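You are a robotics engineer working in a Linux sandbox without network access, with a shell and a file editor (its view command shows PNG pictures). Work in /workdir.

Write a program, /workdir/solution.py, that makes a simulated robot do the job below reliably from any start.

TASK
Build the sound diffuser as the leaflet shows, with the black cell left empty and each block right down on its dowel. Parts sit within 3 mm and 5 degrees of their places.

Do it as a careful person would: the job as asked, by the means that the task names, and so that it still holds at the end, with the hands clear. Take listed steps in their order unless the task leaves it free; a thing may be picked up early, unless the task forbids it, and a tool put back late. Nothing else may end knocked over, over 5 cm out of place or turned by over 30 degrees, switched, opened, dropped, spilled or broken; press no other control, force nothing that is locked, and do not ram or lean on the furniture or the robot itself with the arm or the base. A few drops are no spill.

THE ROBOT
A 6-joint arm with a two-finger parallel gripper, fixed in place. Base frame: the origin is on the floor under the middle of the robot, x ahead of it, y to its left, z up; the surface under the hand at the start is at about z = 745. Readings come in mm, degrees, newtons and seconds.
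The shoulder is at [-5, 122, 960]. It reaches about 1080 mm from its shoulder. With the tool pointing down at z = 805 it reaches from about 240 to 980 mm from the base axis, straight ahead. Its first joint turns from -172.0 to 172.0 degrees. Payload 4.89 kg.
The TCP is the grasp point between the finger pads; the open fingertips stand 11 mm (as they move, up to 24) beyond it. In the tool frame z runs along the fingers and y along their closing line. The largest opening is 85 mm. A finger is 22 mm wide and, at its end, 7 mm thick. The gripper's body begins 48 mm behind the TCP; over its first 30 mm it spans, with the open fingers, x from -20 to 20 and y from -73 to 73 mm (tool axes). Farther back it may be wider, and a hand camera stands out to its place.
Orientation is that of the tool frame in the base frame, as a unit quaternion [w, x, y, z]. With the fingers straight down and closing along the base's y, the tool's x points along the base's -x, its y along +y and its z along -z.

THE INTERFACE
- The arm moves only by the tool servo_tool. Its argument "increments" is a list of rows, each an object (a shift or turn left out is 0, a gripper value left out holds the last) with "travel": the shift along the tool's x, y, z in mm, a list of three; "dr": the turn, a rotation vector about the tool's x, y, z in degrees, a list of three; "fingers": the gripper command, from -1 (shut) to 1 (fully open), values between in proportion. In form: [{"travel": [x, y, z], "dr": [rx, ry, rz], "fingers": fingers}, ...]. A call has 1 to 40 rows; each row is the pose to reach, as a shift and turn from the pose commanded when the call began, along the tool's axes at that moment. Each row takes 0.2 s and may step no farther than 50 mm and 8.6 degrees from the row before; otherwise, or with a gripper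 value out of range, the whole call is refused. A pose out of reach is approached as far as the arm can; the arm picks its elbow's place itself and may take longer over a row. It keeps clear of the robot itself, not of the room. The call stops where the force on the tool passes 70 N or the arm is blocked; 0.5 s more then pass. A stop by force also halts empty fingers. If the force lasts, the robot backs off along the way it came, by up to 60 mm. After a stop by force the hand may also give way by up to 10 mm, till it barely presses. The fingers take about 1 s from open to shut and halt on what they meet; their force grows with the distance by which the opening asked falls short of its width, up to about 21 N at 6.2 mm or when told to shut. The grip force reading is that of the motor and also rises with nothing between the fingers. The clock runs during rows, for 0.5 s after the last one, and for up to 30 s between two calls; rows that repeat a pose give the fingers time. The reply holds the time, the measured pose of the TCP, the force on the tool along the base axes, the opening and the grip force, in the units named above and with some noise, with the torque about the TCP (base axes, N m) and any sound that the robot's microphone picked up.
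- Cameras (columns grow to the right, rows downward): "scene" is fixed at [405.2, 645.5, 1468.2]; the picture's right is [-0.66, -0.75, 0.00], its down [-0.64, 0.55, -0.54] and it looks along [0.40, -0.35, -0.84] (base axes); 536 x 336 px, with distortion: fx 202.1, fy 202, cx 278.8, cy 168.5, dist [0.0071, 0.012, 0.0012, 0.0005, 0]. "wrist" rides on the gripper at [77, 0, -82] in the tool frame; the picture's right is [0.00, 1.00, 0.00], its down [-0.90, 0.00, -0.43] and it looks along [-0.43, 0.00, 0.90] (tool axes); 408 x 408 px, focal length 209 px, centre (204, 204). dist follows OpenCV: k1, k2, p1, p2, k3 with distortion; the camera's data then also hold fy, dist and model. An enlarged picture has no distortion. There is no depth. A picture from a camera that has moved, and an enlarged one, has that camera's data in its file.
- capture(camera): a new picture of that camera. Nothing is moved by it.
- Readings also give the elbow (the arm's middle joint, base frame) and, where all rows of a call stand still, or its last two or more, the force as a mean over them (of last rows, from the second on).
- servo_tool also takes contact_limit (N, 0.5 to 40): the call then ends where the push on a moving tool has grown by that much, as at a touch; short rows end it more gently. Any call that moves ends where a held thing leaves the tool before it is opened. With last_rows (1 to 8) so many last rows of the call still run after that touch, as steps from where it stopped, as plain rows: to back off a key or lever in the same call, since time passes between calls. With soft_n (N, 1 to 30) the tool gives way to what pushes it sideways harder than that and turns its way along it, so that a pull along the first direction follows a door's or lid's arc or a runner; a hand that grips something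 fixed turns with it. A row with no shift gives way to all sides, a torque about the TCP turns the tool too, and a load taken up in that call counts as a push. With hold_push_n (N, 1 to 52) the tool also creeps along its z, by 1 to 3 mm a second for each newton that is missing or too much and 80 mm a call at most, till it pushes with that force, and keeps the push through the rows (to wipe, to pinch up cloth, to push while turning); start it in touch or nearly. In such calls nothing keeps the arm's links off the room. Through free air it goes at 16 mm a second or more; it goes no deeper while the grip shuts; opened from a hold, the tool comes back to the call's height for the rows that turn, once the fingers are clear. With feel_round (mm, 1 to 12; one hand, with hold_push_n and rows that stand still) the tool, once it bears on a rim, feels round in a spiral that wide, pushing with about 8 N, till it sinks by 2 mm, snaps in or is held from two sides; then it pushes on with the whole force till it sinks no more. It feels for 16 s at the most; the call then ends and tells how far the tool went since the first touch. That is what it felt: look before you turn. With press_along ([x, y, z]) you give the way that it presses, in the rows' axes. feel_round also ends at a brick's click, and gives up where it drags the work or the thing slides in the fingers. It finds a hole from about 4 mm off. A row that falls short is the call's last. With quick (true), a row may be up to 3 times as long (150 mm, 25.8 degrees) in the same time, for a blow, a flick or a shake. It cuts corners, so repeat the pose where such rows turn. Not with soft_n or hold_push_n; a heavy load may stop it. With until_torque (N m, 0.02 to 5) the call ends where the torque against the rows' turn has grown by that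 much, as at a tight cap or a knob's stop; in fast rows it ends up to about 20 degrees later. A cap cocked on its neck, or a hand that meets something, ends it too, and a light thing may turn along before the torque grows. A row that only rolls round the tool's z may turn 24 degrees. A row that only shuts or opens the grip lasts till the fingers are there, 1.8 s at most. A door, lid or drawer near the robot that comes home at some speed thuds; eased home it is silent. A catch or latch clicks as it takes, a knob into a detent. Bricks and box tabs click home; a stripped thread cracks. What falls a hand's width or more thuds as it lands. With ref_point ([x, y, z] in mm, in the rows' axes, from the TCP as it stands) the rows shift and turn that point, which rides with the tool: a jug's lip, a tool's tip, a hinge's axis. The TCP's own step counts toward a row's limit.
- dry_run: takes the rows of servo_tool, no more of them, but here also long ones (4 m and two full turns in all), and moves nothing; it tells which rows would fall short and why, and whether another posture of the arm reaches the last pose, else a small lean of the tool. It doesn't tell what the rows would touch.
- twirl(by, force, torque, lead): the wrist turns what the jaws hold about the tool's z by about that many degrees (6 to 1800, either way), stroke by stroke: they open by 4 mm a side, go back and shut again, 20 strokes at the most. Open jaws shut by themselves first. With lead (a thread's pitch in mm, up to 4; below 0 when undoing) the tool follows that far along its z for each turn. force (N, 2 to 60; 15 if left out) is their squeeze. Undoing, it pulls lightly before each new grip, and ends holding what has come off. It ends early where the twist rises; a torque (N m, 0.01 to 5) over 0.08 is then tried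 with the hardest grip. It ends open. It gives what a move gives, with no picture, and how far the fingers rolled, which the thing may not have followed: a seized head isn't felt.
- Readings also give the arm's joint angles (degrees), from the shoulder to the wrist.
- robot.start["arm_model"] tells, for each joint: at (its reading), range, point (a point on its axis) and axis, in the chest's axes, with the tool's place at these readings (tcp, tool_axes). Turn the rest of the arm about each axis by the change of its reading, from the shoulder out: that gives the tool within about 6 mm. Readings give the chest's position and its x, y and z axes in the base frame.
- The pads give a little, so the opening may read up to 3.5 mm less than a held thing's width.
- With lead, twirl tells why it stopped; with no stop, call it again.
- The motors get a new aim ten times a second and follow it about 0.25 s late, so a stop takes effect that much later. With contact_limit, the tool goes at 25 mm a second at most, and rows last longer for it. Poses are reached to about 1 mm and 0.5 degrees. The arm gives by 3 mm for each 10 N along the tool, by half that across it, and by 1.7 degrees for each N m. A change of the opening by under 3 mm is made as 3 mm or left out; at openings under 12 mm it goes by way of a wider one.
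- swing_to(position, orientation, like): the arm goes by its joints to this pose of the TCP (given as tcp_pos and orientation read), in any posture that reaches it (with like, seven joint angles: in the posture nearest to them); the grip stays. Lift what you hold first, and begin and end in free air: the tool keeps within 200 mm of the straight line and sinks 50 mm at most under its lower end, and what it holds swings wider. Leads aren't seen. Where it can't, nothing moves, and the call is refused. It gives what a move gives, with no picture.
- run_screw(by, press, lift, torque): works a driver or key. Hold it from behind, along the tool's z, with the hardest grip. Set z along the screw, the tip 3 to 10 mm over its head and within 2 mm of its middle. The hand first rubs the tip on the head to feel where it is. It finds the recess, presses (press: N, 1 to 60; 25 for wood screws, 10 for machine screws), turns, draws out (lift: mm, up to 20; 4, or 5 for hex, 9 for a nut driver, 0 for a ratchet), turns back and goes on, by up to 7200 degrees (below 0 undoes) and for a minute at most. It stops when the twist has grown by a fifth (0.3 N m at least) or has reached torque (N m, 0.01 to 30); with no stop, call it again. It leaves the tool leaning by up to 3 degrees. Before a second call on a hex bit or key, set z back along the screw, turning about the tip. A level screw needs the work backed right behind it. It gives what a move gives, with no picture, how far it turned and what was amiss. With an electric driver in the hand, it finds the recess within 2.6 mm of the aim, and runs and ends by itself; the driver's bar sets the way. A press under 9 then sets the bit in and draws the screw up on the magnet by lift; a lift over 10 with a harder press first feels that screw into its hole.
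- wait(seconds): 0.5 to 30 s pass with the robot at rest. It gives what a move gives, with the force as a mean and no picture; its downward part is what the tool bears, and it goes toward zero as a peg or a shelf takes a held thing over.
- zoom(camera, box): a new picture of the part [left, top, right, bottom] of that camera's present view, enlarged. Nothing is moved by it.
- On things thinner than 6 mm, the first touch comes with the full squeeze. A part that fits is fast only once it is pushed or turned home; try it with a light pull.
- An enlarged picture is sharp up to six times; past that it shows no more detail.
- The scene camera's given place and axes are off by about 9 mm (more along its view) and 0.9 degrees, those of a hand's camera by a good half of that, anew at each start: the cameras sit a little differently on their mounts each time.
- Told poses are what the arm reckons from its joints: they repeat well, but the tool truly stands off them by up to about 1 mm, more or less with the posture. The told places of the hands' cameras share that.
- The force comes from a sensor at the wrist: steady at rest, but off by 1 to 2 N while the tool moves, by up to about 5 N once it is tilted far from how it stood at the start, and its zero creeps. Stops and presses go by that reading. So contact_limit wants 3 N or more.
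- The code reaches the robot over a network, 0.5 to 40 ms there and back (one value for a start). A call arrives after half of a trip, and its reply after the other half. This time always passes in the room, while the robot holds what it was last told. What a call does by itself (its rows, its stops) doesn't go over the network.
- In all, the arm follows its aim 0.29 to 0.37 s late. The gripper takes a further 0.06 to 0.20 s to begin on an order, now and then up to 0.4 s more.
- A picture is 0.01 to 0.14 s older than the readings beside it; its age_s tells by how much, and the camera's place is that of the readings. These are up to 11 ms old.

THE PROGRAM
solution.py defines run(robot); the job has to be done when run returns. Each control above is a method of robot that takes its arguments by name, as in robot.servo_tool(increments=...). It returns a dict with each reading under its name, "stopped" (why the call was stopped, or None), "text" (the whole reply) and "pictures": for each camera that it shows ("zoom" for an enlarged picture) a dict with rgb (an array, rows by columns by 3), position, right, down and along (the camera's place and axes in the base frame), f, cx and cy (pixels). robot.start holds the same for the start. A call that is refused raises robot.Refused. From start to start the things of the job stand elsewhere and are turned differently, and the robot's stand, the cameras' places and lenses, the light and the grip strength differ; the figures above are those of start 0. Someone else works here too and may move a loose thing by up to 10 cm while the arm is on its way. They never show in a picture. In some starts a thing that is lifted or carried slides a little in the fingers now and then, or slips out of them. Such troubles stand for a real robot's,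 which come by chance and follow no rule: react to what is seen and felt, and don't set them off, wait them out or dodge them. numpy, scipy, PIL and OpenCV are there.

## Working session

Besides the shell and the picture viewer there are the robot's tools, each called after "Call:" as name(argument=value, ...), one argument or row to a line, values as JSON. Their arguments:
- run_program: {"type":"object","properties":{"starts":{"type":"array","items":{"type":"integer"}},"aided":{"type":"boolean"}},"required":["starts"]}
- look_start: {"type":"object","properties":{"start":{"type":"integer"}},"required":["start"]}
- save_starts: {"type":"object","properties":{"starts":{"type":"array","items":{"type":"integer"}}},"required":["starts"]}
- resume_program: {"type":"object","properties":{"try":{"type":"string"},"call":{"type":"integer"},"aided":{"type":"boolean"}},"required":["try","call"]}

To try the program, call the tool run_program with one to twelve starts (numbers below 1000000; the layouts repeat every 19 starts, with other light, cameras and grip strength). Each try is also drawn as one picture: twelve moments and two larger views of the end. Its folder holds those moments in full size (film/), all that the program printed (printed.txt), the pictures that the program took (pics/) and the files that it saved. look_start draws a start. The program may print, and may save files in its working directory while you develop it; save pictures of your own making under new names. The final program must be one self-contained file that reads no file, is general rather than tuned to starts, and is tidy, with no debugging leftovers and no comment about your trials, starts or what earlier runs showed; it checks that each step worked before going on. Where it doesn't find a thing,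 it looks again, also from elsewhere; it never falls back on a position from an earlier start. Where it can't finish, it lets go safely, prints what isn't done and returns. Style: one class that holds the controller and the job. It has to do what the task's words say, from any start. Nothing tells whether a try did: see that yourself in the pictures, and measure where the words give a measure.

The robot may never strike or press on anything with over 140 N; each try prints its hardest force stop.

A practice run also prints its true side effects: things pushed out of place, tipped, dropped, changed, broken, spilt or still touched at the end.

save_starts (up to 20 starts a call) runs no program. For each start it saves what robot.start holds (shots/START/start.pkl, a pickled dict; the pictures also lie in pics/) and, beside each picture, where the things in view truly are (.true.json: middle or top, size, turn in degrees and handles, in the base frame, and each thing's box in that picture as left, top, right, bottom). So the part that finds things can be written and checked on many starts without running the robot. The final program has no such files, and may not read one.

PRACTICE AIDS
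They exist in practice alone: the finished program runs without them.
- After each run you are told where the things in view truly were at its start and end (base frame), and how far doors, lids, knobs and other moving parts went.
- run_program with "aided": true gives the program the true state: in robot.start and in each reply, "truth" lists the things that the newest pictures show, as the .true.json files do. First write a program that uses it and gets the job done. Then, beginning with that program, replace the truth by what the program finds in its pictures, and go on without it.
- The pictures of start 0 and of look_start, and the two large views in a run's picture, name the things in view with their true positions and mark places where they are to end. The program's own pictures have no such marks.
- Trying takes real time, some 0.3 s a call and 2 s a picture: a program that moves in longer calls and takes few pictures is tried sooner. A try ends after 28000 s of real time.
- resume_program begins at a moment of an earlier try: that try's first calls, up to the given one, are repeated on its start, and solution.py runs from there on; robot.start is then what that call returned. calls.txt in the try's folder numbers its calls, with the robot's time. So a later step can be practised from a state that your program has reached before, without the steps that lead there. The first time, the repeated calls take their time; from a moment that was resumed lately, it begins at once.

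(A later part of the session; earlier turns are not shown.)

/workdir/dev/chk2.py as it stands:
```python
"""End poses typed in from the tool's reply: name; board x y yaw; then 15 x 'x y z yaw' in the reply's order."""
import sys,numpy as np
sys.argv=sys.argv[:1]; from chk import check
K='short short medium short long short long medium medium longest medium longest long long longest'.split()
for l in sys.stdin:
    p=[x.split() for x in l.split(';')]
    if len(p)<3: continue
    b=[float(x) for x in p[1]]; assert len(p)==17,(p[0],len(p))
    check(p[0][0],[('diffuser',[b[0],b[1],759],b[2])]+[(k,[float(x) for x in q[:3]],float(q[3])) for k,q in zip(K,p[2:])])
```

View /workdir/runs/023_start1061/film.png

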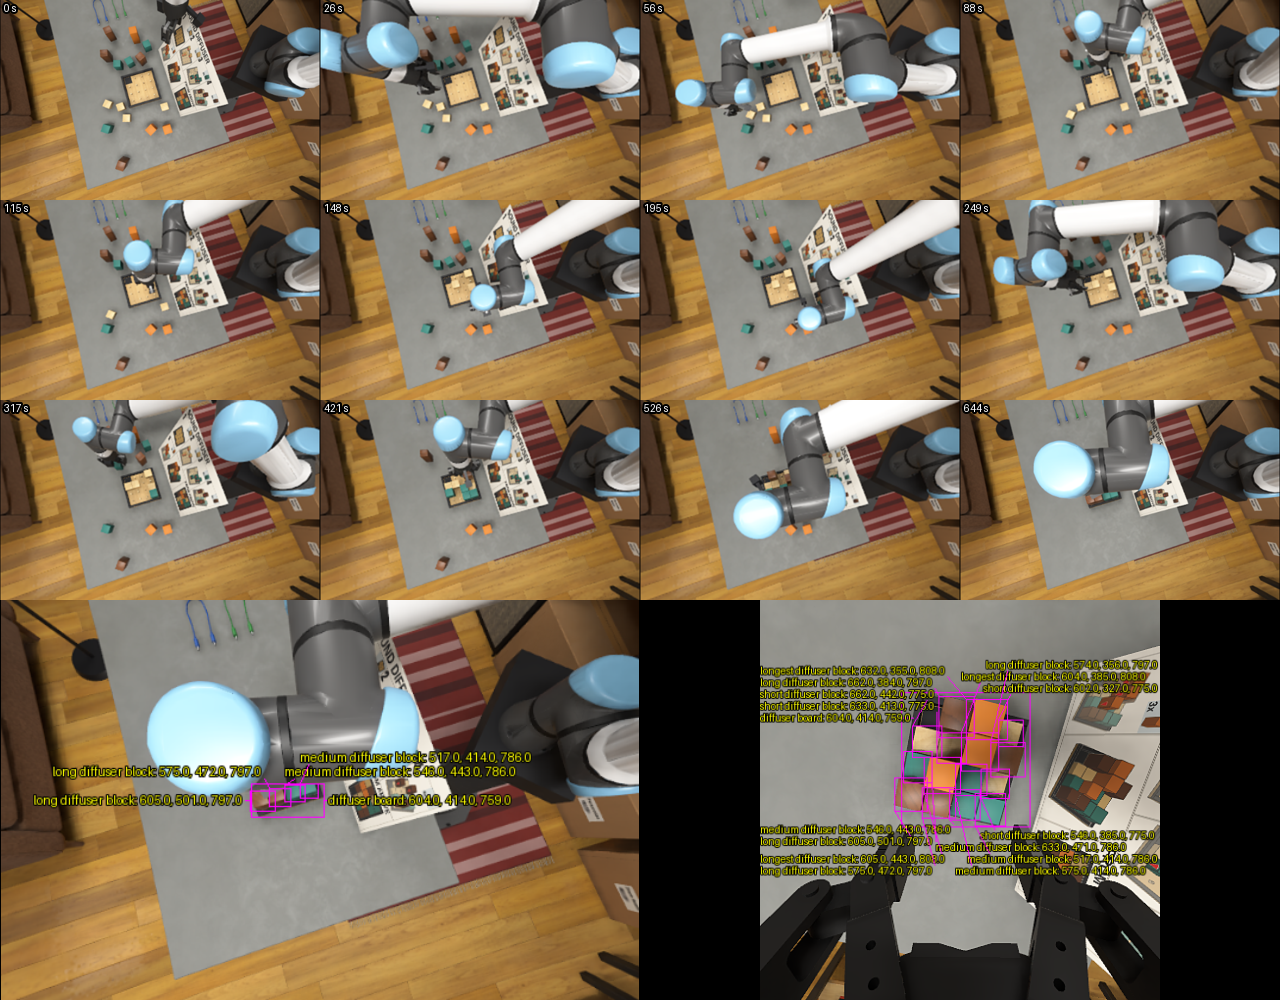

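Call:
run_program(
  starts=[1901,1921,1944,1964,1985,2005,2026,2046,2070],
)

```text
start 1901: the program ran to its end; ended at 671 s after 354 calls; force stops 0; side effects: none; picture: runs/024_start1901/film.png
truly, at the start (base frame, mm): diffuser board middle [571.0, 265.0, 759.0], turned 1.0 degrees; short diffuser block middle [553.0, 408.0, 760.0], turned 65.0 degrees; short diffuser block middle [577.0, 119.0, 760.0], turned -87.0 degrees; medium diffuser block middle [704.0, 424.0, 771.0], turned -73.0 degrees; short diffuser block middle [684.0, 100.0, 760.0], turned -90.0 degrees; long diffuser block middle [744.0, 361.0, 782.0], turned -93.0 degrees; short diffuser block middle [751.0, 121.0, 760.0], turned -104.0 degrees; long diffuser block middle [575.0, 497.0, 782.0], turned -107.0 degrees; medium diffuser block middle [522.0, 60.0, 771.0], turned 178.0 degrees; medium diffuser block middle [649.0, 522.0, 771.0], turned -102.0 degrees; longest diffuser block middle [668.0, -10.0, 793.0], turned -107.0 degrees; medium diffuser block middle [725.0, 514.0, 771.0], turned -81.0 degrees; longest diffuser block middle [626.0, 56.0, 793.0], turned -88.0 degrees; long diffuser block middle [554.0, 593.0, 782.0], turned -68.0 degrees; long diffuser block middle [573.0, -6.0, 782.0], turned 15.0 degrees; longest diffuser block middle [663.0, 613.0, 793.0], turned -59.0 degrees
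truly, at the end (base frame, mm): diffuser board middle [571.0, 265.0, 759.0], turned 2.0 degrees; short diffuser block middle [508.0, 324.0, 775.0], turned 92.0 degrees; short diffuser block middle [552.0, 202.0, 775.0], turned -88.0 degrees; medium diffuser block middle [632.0, 286.0, 786.0], turned 2.0 degrees; short diffuser block middle [551.0, 243.0, 775.0], turned -178.0 degrees; long diffuser block middle [510.0, 242.0, 797.0], turned -88.0 degrees; short diffuser block middle [590.0, 327.0, 775.0], turned -88.0 degrees; long diffuser block middle [634.0, 204.0, 797.0], turned -178.0 degrees; medium diffuser block middle [593.0, 204.0, 786.0], turned -88.0 degrees; medium diffuser block middle [630.0, 327.0, 786.0], turned -88.0 degrees; longest diffuser block middle [592.0, 244.0, 808.0], turned -178.0 degrees; medium diffuser block middle [591.0, 285.0, 786.0], turned 2.0 degrees; longest diffuser block middle [509.0, 283.0, 808.0], turned -88.0 degrees; long diffuser block middle [633.0, 245.0, 797.0], turned 2.0 degrees; long diffuser block middle [549.0, 325.0, 797.0], turned 2.0 degrees; longest diffuser block middle [550.0, 284.0, 808.0], turned 2.0 degrees
The diffuser is built.

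start 1921: the program ran to its end; ended at 523 s after 269 calls; force stops 0; side effects: none; picture: runs/024_start1921/film.png
truly, at the start (base frame, mm): diffuser board middle [759.0, 258.0, 759.0], turned -84.0 degrees; short diffuser block middle [490.0, 259.0, 760.0], turned -169.0 degrees; short diffuser block middle [613.0, 181.0, 760.0], turned -78.0 degrees; medium diffuser block middle [659.0, 409.0, 771.0], turned -115.0 degrees; short diffuser block middle [749.0, 115.0, 760.0], turned -83.0 degrees; long diffuser block middle [847.0, 419.0, 782.0], turned -68.0 degrees; short diffuser block middle [853.0, 117.0, 760.0], turned -90.0 degrees; long diffuser block middle [587.0, 461.0, 782.0], turned -119.0 degrees; medium diffuser block middle [591.0, 13.0, 771.0], turned -94.0 degrees; medium diffuser block middle [776.0, 404.0, 771.0], turned -16.0 degrees; longest diffuser block middle [719.0, 52.0, 793.0], turned -104.0 degrees; medium diffuser block middle [857.0, 511.0, 771.0], turned -101.0 degrees; longest diffuser block middle [839.0, 23.0, 793.0], turned -57.0 degrees; long diffuser block middle [711.0, 610.0, 782.0], turned 166.0 degrees; long diffuser block middle [563.0, 115.0, 782.0], turned 73.0 degrees; longest diffuser block middle [536.0, 634.0, 793.0], turned 179.0 degrees
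truly, at the end (base frame, mm): diffuser board middle [758.0, 258.0, 759.0], turned -83.0 degrees; short diffuser block middle [695.0, 271.0, 775.0], turned -173.0 degrees; short diffuser block middle [735.0, 276.0, 775.0], turned -83.0 degrees; medium diffuser block middle [781.0, 240.0, 786.0], turned 98.0 degrees; short diffuser block middle [822.0, 244.0, 775.0], turned 7.0 degrees; long diffuser block middle [705.0, 189.0, 797.0], turned 7.0 degrees; short diffuser block middle [812.0, 325.0, 775.0], turned -83.0 degrees; long diffuser block middle [817.0, 285.0, 797.0], turned -83.0 degrees; medium diffuser block middle [700.0, 230.0, 786.0], turned -83.0 degrees; medium diffuser block middle [786.0, 199.0, 786.0], turned -83.0 degrees; longest diffuser block middle [776.0, 280.0, 808.0], turned 7.0 degrees; medium diffuser block middle [826.0, 204.0, 786.0], turned 7.0 degrees; longest diffuser block middle [772.0, 321.0, 808.0], turned 7.0 degrees; long diffuser block middle [745.0, 194.0, 797.0], turned 97.0 degrees; long diffuser block middle [731.0, 317.0, 797.0], turned 97.0 degrees; longest diffuser block middle [740.0, 235.0, 808.0], turned 97.0 degrees
The diffuser is built.

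start 1944: the program ran to its end; ended at 491 s after 262 calls; force stops 0; side effects: none; picture: runs/024_start1944/film.png
truly, at the start (base frame, mm): diffuser board middle [554.0, -456.0, 759.0], turned -66.0 degrees; short diffuser block middle [477.0, -267.0, 760.0], turned -173.0 degrees; short diffuser block middle [386.0, -535.0, 760.0], turned -146.0 degrees; medium diffuser block middle [661.0, -337.0, 771.0], turned -131.0 degrees; short diffuser block middle [431.0, -582.0, 760.0], turned -119.0 degrees; long diffuser block middle [716.0, -383.0, 782.0], turned -142.0 degrees; short diffuser block middle [505.0, -648.0, 760.0], turned -142.0 degrees; long diffuser block middle [576.0, -220.0, 782.0], turned -100.0 degrees; medium diffuser block middle [310.0, -436.0, 771.0], turned -83.0 degrees; medium diffuser block middle [686.0, -243.0, 771.0], turned -162.0 degrees; longest diffuser block middle [379.0, -653.0, 793.0], turned -156.0 degrees; medium diffuser block middle [751.0, -296.0, 771.0], turned -115.0 degrees; longest diffuser block middle [453.0, -688.0, 793.0], turned 112.0 degrees; long diffuser block middle [627.0, -141.0, 782.0], turned -107.0 degrees; long diffuser block middle [244.0, -660.0, 782.0], turned 167.0 degrees; longest diffuser block middle [843.0, -236.0, 793.0], turned -109.0 degrees
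truly, at the end (base frame, mm): diffuser board middle [554.0, -456.0, 759.0], turned -66.0 degrees; short diffuser block middle [619.0, -449.0, 775.0], turned -156.0 degrees; short diffuser block middle [490.0, -463.0, 775.0], turned -66.0 degrees; medium diffuser block middle [636.0, -486.0, 786.0], turned -66.0 degrees; short diffuser block middle [585.0, -375.0, 775.0], turned -156.0 degrees; long diffuser block middle [524.0, -537.0, 797.0], turned 114.0 degrees; short diffuser block middle [528.0, -446.0, 775.0], turned -156.0 degrees; long diffuser block middle [561.0, -520.0, 797.0], turned -156.0 degrees; medium diffuser block middle [582.0, -466.0, 786.0], turned -156.0 degrees; medium diffuser block middle [507.0, -499.0, 786.0], turned 114.0 degrees; longest diffuser block middle [545.0, -483.0, 808.0], turned -156.0 degrees; medium diffuser block middle [599.0, -503.0, 786.0], turned -66.0 degrees; longest diffuser block middle [565.0, -429.0, 808.0], turned 24.0 degrees; long diffuser block middle [602.0, -412.0, 797.0], turned -66.0 degrees; long diffuser block middle [510.0, -408.0, 797.0], turned -156.0 degrees; longest diffuser block middle [548.0, -392.0, 808.0], turned -66.0 degrees
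The diffuser is built.

start 1964: the program ran to its end; ended at 488 s after 255 calls; force stops 0; side effects: none; picture: runs/024_start1964/film.png
truly, at the start (base frame, mm): diffuser board middle [758.0, 303.0, 759.0], turned -91.0 degrees; short diffuser block middle [595.0, 418.0, 760.0], turned -29.0 degrees; short diffuser block middle [574.0, 209.0, 760.0], turned -119.0 degrees; medium diffuser block middle [729.0, 452.0, 771.0], turned -47.0 degrees; short diffuser block middle [704.0, 151.0, 760.0], turned -69.0 degrees; long diffuser block middle [804.0, 439.0, 782.0], turned -105.0 degrees; short diffuser block middle [810.0, 166.0, 760.0], turned 97.0 degrees; long diffuser block middle [644.0, 497.0, 782.0], turned -93.0 degrees; medium diffuser block middle [486.0, 125.0, 771.0], turned 47.0 degrees; medium diffuser block middle [723.0, 548.0, 771.0], turned -86.0 degrees; longest diffuser block middle [699.0, 50.0, 793.0], turned -97.0 degrees; medium diffuser block middle [791.0, 528.0, 771.0], turned 91.0 degrees; longest diffuser block middle [781.0, 98.0, 793.0], turned -95.0 degrees; long diffuser block middle [645.0, 588.0, 782.0], turned -142.0 degrees; long diffuser block middle [519.0, 25.0, 782.0], turned -179.0 degrees; longest diffuser block middle [783.0, 609.0, 793.0], turned -101.0 degrees
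truly, at the end (base frame, mm): diffuser board middle [758.0, 303.0, 759.0], turned -91.0 degrees; short diffuser block middle [819.0, 282.0, 775.0], turned -91.0 degrees; short diffuser block middle [737.0, 323.0, 775.0], turned -91.0 degrees; medium diffuser block middle [696.0, 283.0, 786.0], turned -91.0 degrees; short diffuser block middle [696.0, 324.0, 775.0], turned -91.0 degrees; long diffuser block middle [819.0, 322.0, 797.0], turned -91.0 degrees; short diffuser block middle [820.0, 364.0, 775.0], turned 89.0 degrees; long diffuser block middle [737.0, 242.0, 797.0], turned 179.0 degrees; medium diffuser block middle [778.0, 282.0, 786.0], turned 89.0 degrees; medium diffuser block middle [778.0, 241.0, 786.0], turned -1.0 degrees; longest diffuser block middle [779.0, 323.0, 808.0], turned -1.0 degrees; medium diffuser block middle [818.0, 241.0, 786.0], turned 179.0 degrees; longest diffuser block middle [737.0, 282.0, 808.0], turned 179.0 degrees; long diffuser block middle [696.0, 242.0, 797.0], turned 179.0 degrees; long diffuser block middle [738.0, 365.0, 797.0], turned 179.0 degrees; longest diffuser block middle [779.0, 364.0, 808.0], turned 179.0 degrees
The diffuser is built.

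start 1985: the program ran to its end; ended at 526 s after 275 calls; force stops 0; side effects: none; picture: runs/024_start1985/film.png
truly, at the start (base frame, mm): diffuser board middle [614.0, 322.0, 759.0], turned -94.0 degrees; short diffuser block middle [567.0, 475.0, 760.0], turned 62.0 degrees; short diffuser block middle [596.0, 178.0, 760.0], turned -71.0 degrees; medium diffuser block middle [668.0, 466.0, 771.0], turned -99.0 degrees; short diffuser block middle [665.0, 120.0, 760.0], turned -56.0 degrees; long diffuser block middle [731.0, 488.0, 782.0], turned -102.0 degrees; short diffuser block middle [750.0, 132.0, 760.0], turned -88.0 degrees; long diffuser block middle [586.0, 549.0, 782.0], turned -82.0 degrees; medium diffuser block middle [542.0, 37.0, 771.0], turned -73.0 degrees; medium diffuser block middle [672.0, 552.0, 771.0], turned -100.0 degrees; longest diffuser block middle [528.0, 175.0, 793.0], turned -9.0 degrees; medium diffuser block middle [738.0, 586.0, 771.0], turned -84.0 degrees; longest diffuser block middle [850.0, 160.0, 793.0], turned -75.0 degrees; long diffuser block middle [568.0, 640.0, 782.0], turned 67.0 degrees; long diffuser block middle [464.0, 31.0, 782.0], turned -132.0 degrees; longest diffuser block middle [694.0, 660.0, 793.0], turned -30.0 degrees
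truly, at the end (base frame, mm): diffuser board middle [614.0, 322.0, 759.0], turned -94.0 degrees; short diffuser block middle [679.0, 378.0, 775.0], turned 86.0 degrees; short diffuser block middle [554.0, 347.0, 775.0], turned -95.0 degrees; medium diffuser block middle [630.0, 259.0, 786.0], turned -94.0 degrees; short diffuser block middle [595.0, 344.0, 775.0], turned -95.0 degrees; long diffuser block middle [589.0, 262.0, 797.0], turned -4.0 degrees; short diffuser block middle [674.0, 296.0, 775.0], turned -95.0 degrees; long diffuser block middle [547.0, 265.0, 797.0], turned -95.0 degrees; medium diffuser block middle [670.0, 256.0, 786.0], turned -5.0 degrees; medium diffuser block middle [633.0, 300.0, 786.0], turned 176.0 degrees; longest diffuser block middle [592.0, 303.0, 808.0], turned -94.0 degrees; medium diffuser block middle [551.0, 307.0, 786.0], turned -95.0 degrees; longest diffuser block middle [635.0, 340.0, 808.0], turned -5.0 degrees; long diffuser block middle [677.0, 337.0, 797.0], turned 86.0 degrees; long diffuser block middle [598.0, 384.0, 797.0], turned -95.0 degrees; longest diffuser block middle [639.0, 381.0, 808.0], turned -5.0 degrees
The diffuser is built.

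start 2005: the program ran to its end; ended at 478 s after 245 calls; force stops 0; side effects: none; picture: runs/024_start2005/film.png
truly, at the start (base frame, mm): diffuser board middle [676.0, 290.0, 759.0], turned -90.0 degrees; short diffuser block middle [486.0, 323.0, 760.0], turned 107.0 degrees; short diffuser block middle [559.0, 154.0, 760.0], turned -82.0 degrees; medium diffuser block middle [632.0, 431.0, 771.0], turned -98.0 degrees; short diffuser block middle [644.0, 72.0, 760.0], turned -16.0 degrees; long diffuser block middle [767.0, 427.0, 782.0], turned -86.0 degrees; short diffuser block middle [734.0, 52.0, 760.0], turned 152.0 degrees; long diffuser block middle [565.0, 552.0, 782.0], turned 3.0 degrees; medium diffuser block middle [477.0, 126.0, 771.0], turned 70.0 degrees; medium diffuser block middle [645.0, 525.0, 771.0], turned -66.0 degrees; longest diffuser block middle [632.0, 1.0, 793.0], turned -94.0 degrees; medium diffuser block middle [790.0, 501.0, 771.0], turned -102.0 degrees; longest diffuser block middle [718.0, 145.0, 793.0], turned -93.0 degrees; long diffuser block middle [581.0, 644.0, 782.0], turned 15.0 degrees; long diffuser block middle [468.0, -57.0, 782.0], turned 138.0 degrees; longest diffuser block middle [725.0, 582.0, 793.0], turned -19.0 degrees
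truly, at the end (base frame, mm): diffuser board middle [676.0, 290.0, 759.0], turned -90.0 degrees; short diffuser block middle [656.0, 311.0, 775.0], turned 90.0 degrees; short diffuser block middle [615.0, 310.0, 775.0], turned -90.0 degrees; medium diffuser block middle [615.0, 269.0, 786.0], turned -89.0 degrees; short diffuser block middle [737.0, 352.0, 775.0], turned 1.0 degrees; long diffuser block middle [656.0, 229.0, 797.0], turned 1.0 degrees; short diffuser block middle [738.0, 271.0, 775.0], turned -179.0 degrees; long diffuser block middle [615.0, 228.0, 797.0], turned 90.0 degrees; medium diffuser block middle [697.0, 229.0, 786.0], turned 0.0 degrees; medium diffuser block middle [738.0, 229.0, 786.0], turned -89.0 degrees; longest diffuser block middle [697.0, 311.0, 808.0], turned -179.0 degrees; medium diffuser block middle [697.0, 270.0, 786.0], turned -180.0 degrees; longest diffuser block middle [656.0, 269.0, 808.0], turned -89.0 degrees; long diffuser block middle [656.0, 352.0, 797.0], turned 1.0 degrees; long diffuser block middle [737.0, 311.0, 797.0], turned -180.0 degrees; longest diffuser block middle [697.0, 352.0, 808.0], turned -90.0 degrees
The diffuser is built.

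start 2026: the program ran to its end; ended at 574 s after 293 calls; force stops 0; side effects: none; picture: runs/024_start2026/film.png
truly, at the start (base frame, mm): diffuser board middle [574.0, -529.0, 759.0], turned -135.0 degrees; short diffuser block middle [515.0, -342.0, 760.0], turned 59.0 degrees; short diffuser block middle [399.0, -402.0, 760.0], turned -117.0 degrees; medium diffuser block middle [690.0, -428.0, 771.0], turned -102.0 degrees; short diffuser block middle [496.0, -655.0, 760.0], turned -157.0 degrees; long diffuser block middle [741.0, -491.0, 782.0], turned -127.0 degrees; short diffuser block middle [546.0, -722.0, 760.0], turned 109.0 degrees; long diffuser block middle [580.0, -300.0, 782.0], turned -173.0 degrees; medium diffuser block middle [324.0, -616.0, 771.0], turned -51.0 degrees; medium diffuser block middle [690.0, -310.0, 771.0], turned -122.0 degrees; longest diffuser block middle [366.0, -666.0, 793.0], turned 63.0 degrees; medium diffuser block middle [783.0, -419.0, 771.0], turned -148.0 degrees; longest diffuser block middle [478.0, -774.0, 793.0], turned -165.0 degrees; long diffuser block middle [759.0, -277.0, 782.0], turned -161.0 degrees; long diffuser block middle [291.0, -488.0, 782.0], turned -95.0 degrees; longest diffuser block middle [850.0, -272.0, 793.0], turned 140.0 degrees
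truly, at the end (base frame, mm): diffuser board middle [574.0, -529.0, 759.0], turned -135.0 degrees; short diffuser block middle [545.0, -471.0, 775.0], turned 136.0 degrees; short diffuser block middle [574.0, -500.0, 775.0], turned -134.0 degrees; medium diffuser block middle [575.0, -558.0, 786.0], turned -134.0 degrees; short diffuser block middle [603.0, -587.0, 775.0], turned -134.0 degrees; long diffuser block middle [487.0, -530.0, 797.0], turned -134.0 degrees; short diffuser block middle [661.0, -529.0, 775.0], turned 136.0 degrees; long diffuser block middle [632.0, -558.0, 797.0], turned -134.0 degrees; medium diffuser block middle [517.0, -500.0, 786.0], turned -134.0 degrees; medium diffuser block middle [574.0, -616.0, 786.0], turned -135.0 degrees; longest diffuser block middle [604.0, -529.0, 808.0], turned 46.0 degrees; medium diffuser block middle [545.0, -587.0, 786.0], turned 136.0 degrees; longest diffuser block middle [632.0, -500.0, 808.0], turned -134.0 degrees; long diffuser block middle [603.0, -471.0, 797.0], turned -134.0 degrees; long diffuser block middle [516.0, -558.0, 797.0], turned -45.0 degrees; longest diffuser block middle [545.0, -529.0, 808.0], turned 136.0 degrees
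The diffuser is built.

start 2046: the program ran to its end; ended at 518 s after 262 calls; force stops 0; side effects: none; picture: runs/024_start2046/film.png
truly, at the start (base frame, mm): diffuser board middle [670.0, 283.0, 759.0], turned -85.0 degrees; short diffuser block middle [501.0, 272.0, 760.0], turned -56.0 degrees; short diffuser block middle [502.0, 163.0, 760.0], turned -104.0 degrees; medium diffuser block middle [650.0, 423.0, 771.0], turned -92.0 degrees; short diffuser block middle [624.0, 132.0, 760.0], turned -93.0 degrees; long diffuser block middle [730.0, 432.0, 782.0], turned -105.0 degrees; short diffuser block middle [720.0, 104.0, 760.0], turned -95.0 degrees; long diffuser block middle [490.0, 474.0, 782.0], turned -77.0 degrees; medium diffuser block middle [629.0, -51.0, 771.0], turned -156.0 degrees; medium diffuser block middle [635.0, 512.0, 771.0], turned 102.0 degrees; longest diffuser block middle [639.0, 50.0, 793.0], turned 127.0 degrees; medium diffuser block middle [725.0, 511.0, 771.0], turned 175.0 degrees; longest diffuser block middle [735.0, -1.0, 793.0], turned -85.0 degrees; long diffuser block middle [452.0, 585.0, 782.0], turned -10.0 degrees; long diffuser block middle [444.0, 23.0, 782.0], turned 12.0 degrees; longest diffuser block middle [700.0, 575.0, 793.0], turned 172.0 degrees
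truly, at the end (base frame, mm): diffuser board middle [670.0, 283.0, 759.0], turned -85.0 degrees; short diffuser block middle [733.0, 268.0, 775.0], turned -85.0 degrees; short diffuser block middle [648.0, 301.0, 775.0], turned -85.0 degrees; medium diffuser block middle [737.0, 227.0, 786.0], turned -175.0 degrees; short diffuser block middle [726.0, 350.0, 775.0], turned -85.0 degrees; long diffuser block middle [730.0, 309.0, 797.0], turned -85.0 degrees; short diffuser block middle [607.0, 297.0, 775.0], turned -85.0 degrees; long diffuser block middle [655.0, 220.0, 797.0], turned -175.0 degrees; medium diffuser block middle [696.0, 223.0, 786.0], turned -85.0 degrees; medium diffuser block middle [611.0, 257.0, 786.0], turned 95.0 degrees; longest diffuser block middle [685.0, 345.0, 808.0], turned -175.0 degrees; medium diffuser block middle [692.0, 264.0, 786.0], turned 95.0 degrees; longest diffuser block middle [651.0, 260.0, 808.0], turned -85.0 degrees; long diffuser block middle [644.0, 342.0, 797.0], turned 5.0 degrees; long diffuser block middle [615.0, 216.0, 797.0], turned 95.0 degrees; longest diffuser block middle [688.0, 305.0, 808.0], turned 95.0 degrees
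The diffuser is built.

start 2070: the program ran to its end; ended at 507 s after 281 calls; force stops 0; side effects: none; picture: runs/024_start2070/film.png
truly, at the start (base frame, mm): diffuser board middle [655.0, 251.0, 759.0], turned -180.0 degrees; short diffuser block middle [416.0, 372.0, 760.0], turned 178.0 degrees; short diffuser block middle [511.0, 168.0, 760.0], turned -112.0 degrees; medium diffuser block middle [664.0, 415.0, 771.0], turned -113.0 degrees; short diffuser block middle [665.0, 115.0, 760.0], turned -90.0 degrees; long diffuser block middle [733.0, 402.0, 782.0], turned -72.0 degrees; short diffuser block middle [772.0, 91.0, 760.0], turned -71.0 degrees; long diffuser block middle [552.0, 456.0, 782.0], turned -85.0 degrees; medium diffuser block middle [457.0, 49.0, 771.0], turned 8.0 degrees; medium diffuser block middle [621.0, 507.0, 771.0], turned -59.0 degrees; longest diffuser block middle [596.0, 52.0, 793.0], turned -63.0 degrees; medium diffuser block middle [764.0, 547.0, 771.0], turned 135.0 degrees; longest diffuser block middle [683.0, 47.0, 793.0], turned -107.0 degrees; long diffuser block middle [601.0, 636.0, 782.0], turned 13.0 degrees; long diffuser block middle [692.0, -20.0, 782.0], turned 74.0 degrees; longest diffuser block middle [668.0, 622.0, 793.0], turned 0.0 degrees
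truly, at the end (base frame, mm): diffuser board middle [655.0, 252.0, 759.0], turned -180.0 degrees; short diffuser block middle [635.0, 190.0, 775.0], turned 90.0 degrees; short diffuser block middle [675.0, 314.0, 775.0], turned -90.0 degrees; medium diffuser block middle [593.0, 231.0, 786.0], turned -180.0 degrees; short diffuser block middle [675.0, 273.0, 775.0], turned -90.0 degrees; long diffuser block middle [716.0, 272.0, 797.0], turned -90.0 degrees; short diffuser block middle [717.0, 191.0, 775.0], turned -90.0 degrees; long diffuser block middle [593.0, 313.0, 797.0], turned -90.0 degrees; medium diffuser block middle [593.0, 190.0, 786.0], turned 0.0 degrees; medium diffuser block middle [634.0, 231.0, 786.0], turned 0.0 degrees; longest diffuser block middle [716.0, 231.0, 808.0], turned 0.0 degrees; medium diffuser block middle [634.0, 313.0, 786.0], turned 91.0 degrees; longest diffuser block middle [675.0, 232.0, 808.0], turned -180.0 degrees; long diffuser block middle [593.0, 272.0, 797.0], turned 90.0 degrees; long diffuser block middle [676.0, 190.0, 797.0], turned 90.0 degrees; longest diffuser block middle [634.0, 272.0, 808.0], turned -90.0 degrees
The diffuser is built.
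```

```bash
cd /workdir/dev; python3 chk2.py <<'EOF'
1901;571 265 2;508 324 775 92;552 202 775 -88;632 286 786 2;551 243 775 -178;510 242 797 -88;590 327 775 -88;634 204 797 -178;593 204 786 -88;630 327 786 -88;592 244 808 -178;591 285 786 2;509 283 808 -88;633 245 797 2;549 325 797 2;550 284 808 2
1921;758 258 -83;695 271 775 -173;735 276 775 -83;781 240 786 98;822 244 775 7;705 189 797 7;812 325 775 -83;817 285 797 -83;700 230 786 -83;786 199 786 -83;776 280 808 7;826 204 786 7;772 321 808 7;745 194 797 97;731 317 797 97;740 235 808 97
1944;554 -456 -66;619 -449 775 -156;490 -463 775 -66;636 -486 786 -66;585 -375 775 -156;524 -537 797 114;528 -446 775 -156;561 -520 797 -156;582 -466 786 -156;507 -499 786 114;545 -483 808 -156;599 -503 786 -66;565 -429 808 24;602 -412 797 -66;510 -408 797 -156;548 -392 808 -66
1964;758 303 -91;819 282 775 -91;737 323 775 -91;696 283 786 -91;696 324 775 -91;819 322 797 -91;820 364 775 89;737 242 797 179;778 282 786 89;778 241 786 -1;779 323 808 -1;818 241 786 179;737 282 808 179;696 242 797 179;738 365 797 179;779 364 808 179
1985;614 322 -94;679 378 775 86;554 347 775 -95;630 259 786 -94;595 344 775 -95;589 262 797 -4;674 296 775 -95;547 265 797 -95;670 256 786 -5;633 300 786 176;592 303 808 -94;551 307 786 -95;635 340 808 -5;677 337 797 86;598 384 797 -95;639 381 808 -5
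2005;676 290 -90;656 311 775 90;615 310 775 -90;615 269 786 -89;737 352 775 1;656 229 797 1;738 271 775 -179;615 228 797 90;697 229 786 0;738 229 786 -89;697 311 808 -179;697 270 786 -180;656 269 808 -89;656 352 797 1;737 311 797 -180;697 352 808 -90
2026;574 -529 -135;545 -471 775 136;574 -500 775 -134;575 -558 786 -134;603 -587 775 -134;487 -530 797 -134;661 -529 775 136;632 -558 797 -134;517 -500 786 -134;574 -616 786 -135;604 -529 808 46;545 -587 786 136;632 -500 808 -134;603 -471 797 -134;516 -558 797 -45;545 -529 808 136
2046;670 283 -85;733 268 775 -85;648 301 775 -85;737 227 786 -175;726 350 775 -85;730 309 797 -85;607 297 775 -85;655 220 797 -175;696 223 786 -85;611 257 786 95;685 345 808 -175;692 264 786 95;651 260 808 -85;644 342 797 5;615 216 797 95;688 305 808 95
2070;655 252 -180;635 190 775 90;675 314 775 -90;593 231 786 -180;675 273 775 -90;716 272 797 -90;717 191 775 -90;593 313 797 -90;593 190 786 0;634 231 786 0;716 231 808 0;634 313 786 91;675 232 808 -180;593 272 797 90;676 190 797 90;634 272 808 -90
EOF
cd ..; for r in runs/023_* runs/024_*; do echo -n "$(basename $r) "; awk '{printf "%s", ($4=="servo_tool"?"s":($4=="capture"?"c":($4=="zoom"?"z":"?")))}' $r/calls.txt | sed -E 's/^.*szszszszsz(sc)+scscsssszcssss/START /; s/scscssssz(cs)sssc/./g; s/scscsssszcsssc/./g'; echo; done; sort runs/023_*/calls.txt | awk '{$1="";$2="";print}' | sort | uniq -c; ls runs/023_start1061/pics | wc -l
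```

```text
1901 right cells 15 of 15 worst xy 1.8 z 0.0 yaw 0 quarter 2
1921 right cells 15 of 15 worst xy 1.6 z 0.0 yaw 1 quarter 2
1944 right cells 15 of 15 worst xy 1.5 z 0.0 yaw 0 quarter 2
1964 right cells 15 of 15 worst xy 1.2 z 0.0 yaw 0 quarter 2
1985 right cells 15 of 15 worst xy 1.4 z 0.0 yaw 1 quarter 2
2005 right cells 15 of 15 worst xy 1.6 z 0.0 yaw 1 quarter 2
2026 right cells 15 of 15 worst xy 1.0 z 0.0 yaw 1 quarter 2
2046 right cells 15 of 15 worst xy 1.1 z 0.0 yaw 0 quarter 2
2070 right cells 15 of 15 worst xy 0.7 z 0.0 yaw 1 quarter 2
023_start1010 scsczszszszszszszszszscscscscscscscscscscsc.scscssssszszszsz.scscssssszcsssc......scscsssszszszsz.....scscssssszcszsszsszsszsssscszszszsz
023_start1041 scscsczszszszszszszszszscscscscscscscssssszcssscscscsssszcszsszssssc..scscsssszcszsszssssc.scscsssszcszsszssssc........szszszsz
023_start1061 scscsczszszszszszszszszscscscscscscscsssszcszsszssssc..scscssssszszszszsszscscssssszsss..scscsssszszszszscscsssszcszsszsssscscscsssszcszssssc....scscsssszcszsszsssscszszszsz...szszszsz
023_start1072 scscscscsscscsczszszszszszszszszscscsc...scsc............szszszsz
023_start1094 scsczszszszszszszszszscscsc.scscsssszcszsszssssc...scscsssszcszsszssssc......scscsssszcszssssc..szszszsz
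023_start1119 scscscscssczszszszszszszszszscscsc...scsscsssszcsssc...scscsssszcszsszssssc.......szszszsz
023_start1125 scsczszszszszszszszszscscsc..scsc.....scscsssszszszszszsscscssssszcssscscscsssszcszsszsszsszssssc.....scscsssszcszsszsssscszszszsz
023_start964 scsczszszszszszszszszscscscscscscscscscscsc.scscsssszcszssssc.....scsscsssszsss........szszszsz
023_start974 scscsczszszszszszszszszscscsc..scscssssszszszsz.....scscsssszcszssssc....scscsssszszszsz...szszszsz
023_start988 scsczszszszszszszszszscscsc.scscsszszszsz......scscsssszszszsz...szszszsz.scscscscsc....szszszsz
024_start1901 scscscscsscsczszszszszszszszszscscscscsc...scscsssszcszsszssssc..scscsssszcszsszsssscscsscscssssszcsssc..scscsssszcszsszsssscscscsssszcszsszssssc.scscsssszszszszscscsssszcszsssscscssssszszszszssz.scscssssszsssscscsssszcszsszsssscszszszsz
024_start1921 scsczszszszszszszszszscscsc.....scscsssszcszsssscscscsssszcszsszsszsszsszsszssssc....scscsssszcszssssc...szszszsz
024_start1944 scscsczszszszszszszszszscscsc.scscsssszcszssssc.scscsssszcszssssc......scscsssszcszsszssssc..scscsssszcszssssc.szszszsz
024_start1964 scsczszszszszszszszszscscsc.......scscsssszcszsszsssscscsc.......szszszsz
024_start1985 scsczszszszszszszszszscscsc....scscsssszcszssssszszszsz....scscsssszcszsszssssc......szszszsz
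024_start2005 scsczszszszszszszszszscscsc...............szszszsz
024_start2026 scsczszszszszszszszszscscsc......sszszszsz..scscsssszcszsszssssc....scscssssszszszszszscscsssszszszsz..szszszsz
024_start2046 scsczszszszszszszszszscscsc.......scscsssszcszsszssssc..szszszsz.scscsssszcszssssc...szszszsz
024_start2070 scscsczszszszszszszszszscscscscscsssszcszsszsszsszsssscscscsssszcszsszsszsszsssscscsc...scscsssszcszsszssssc.........szszszsz
    712   s capture
   1745   s servo_tool
    360   s zoom
250
```

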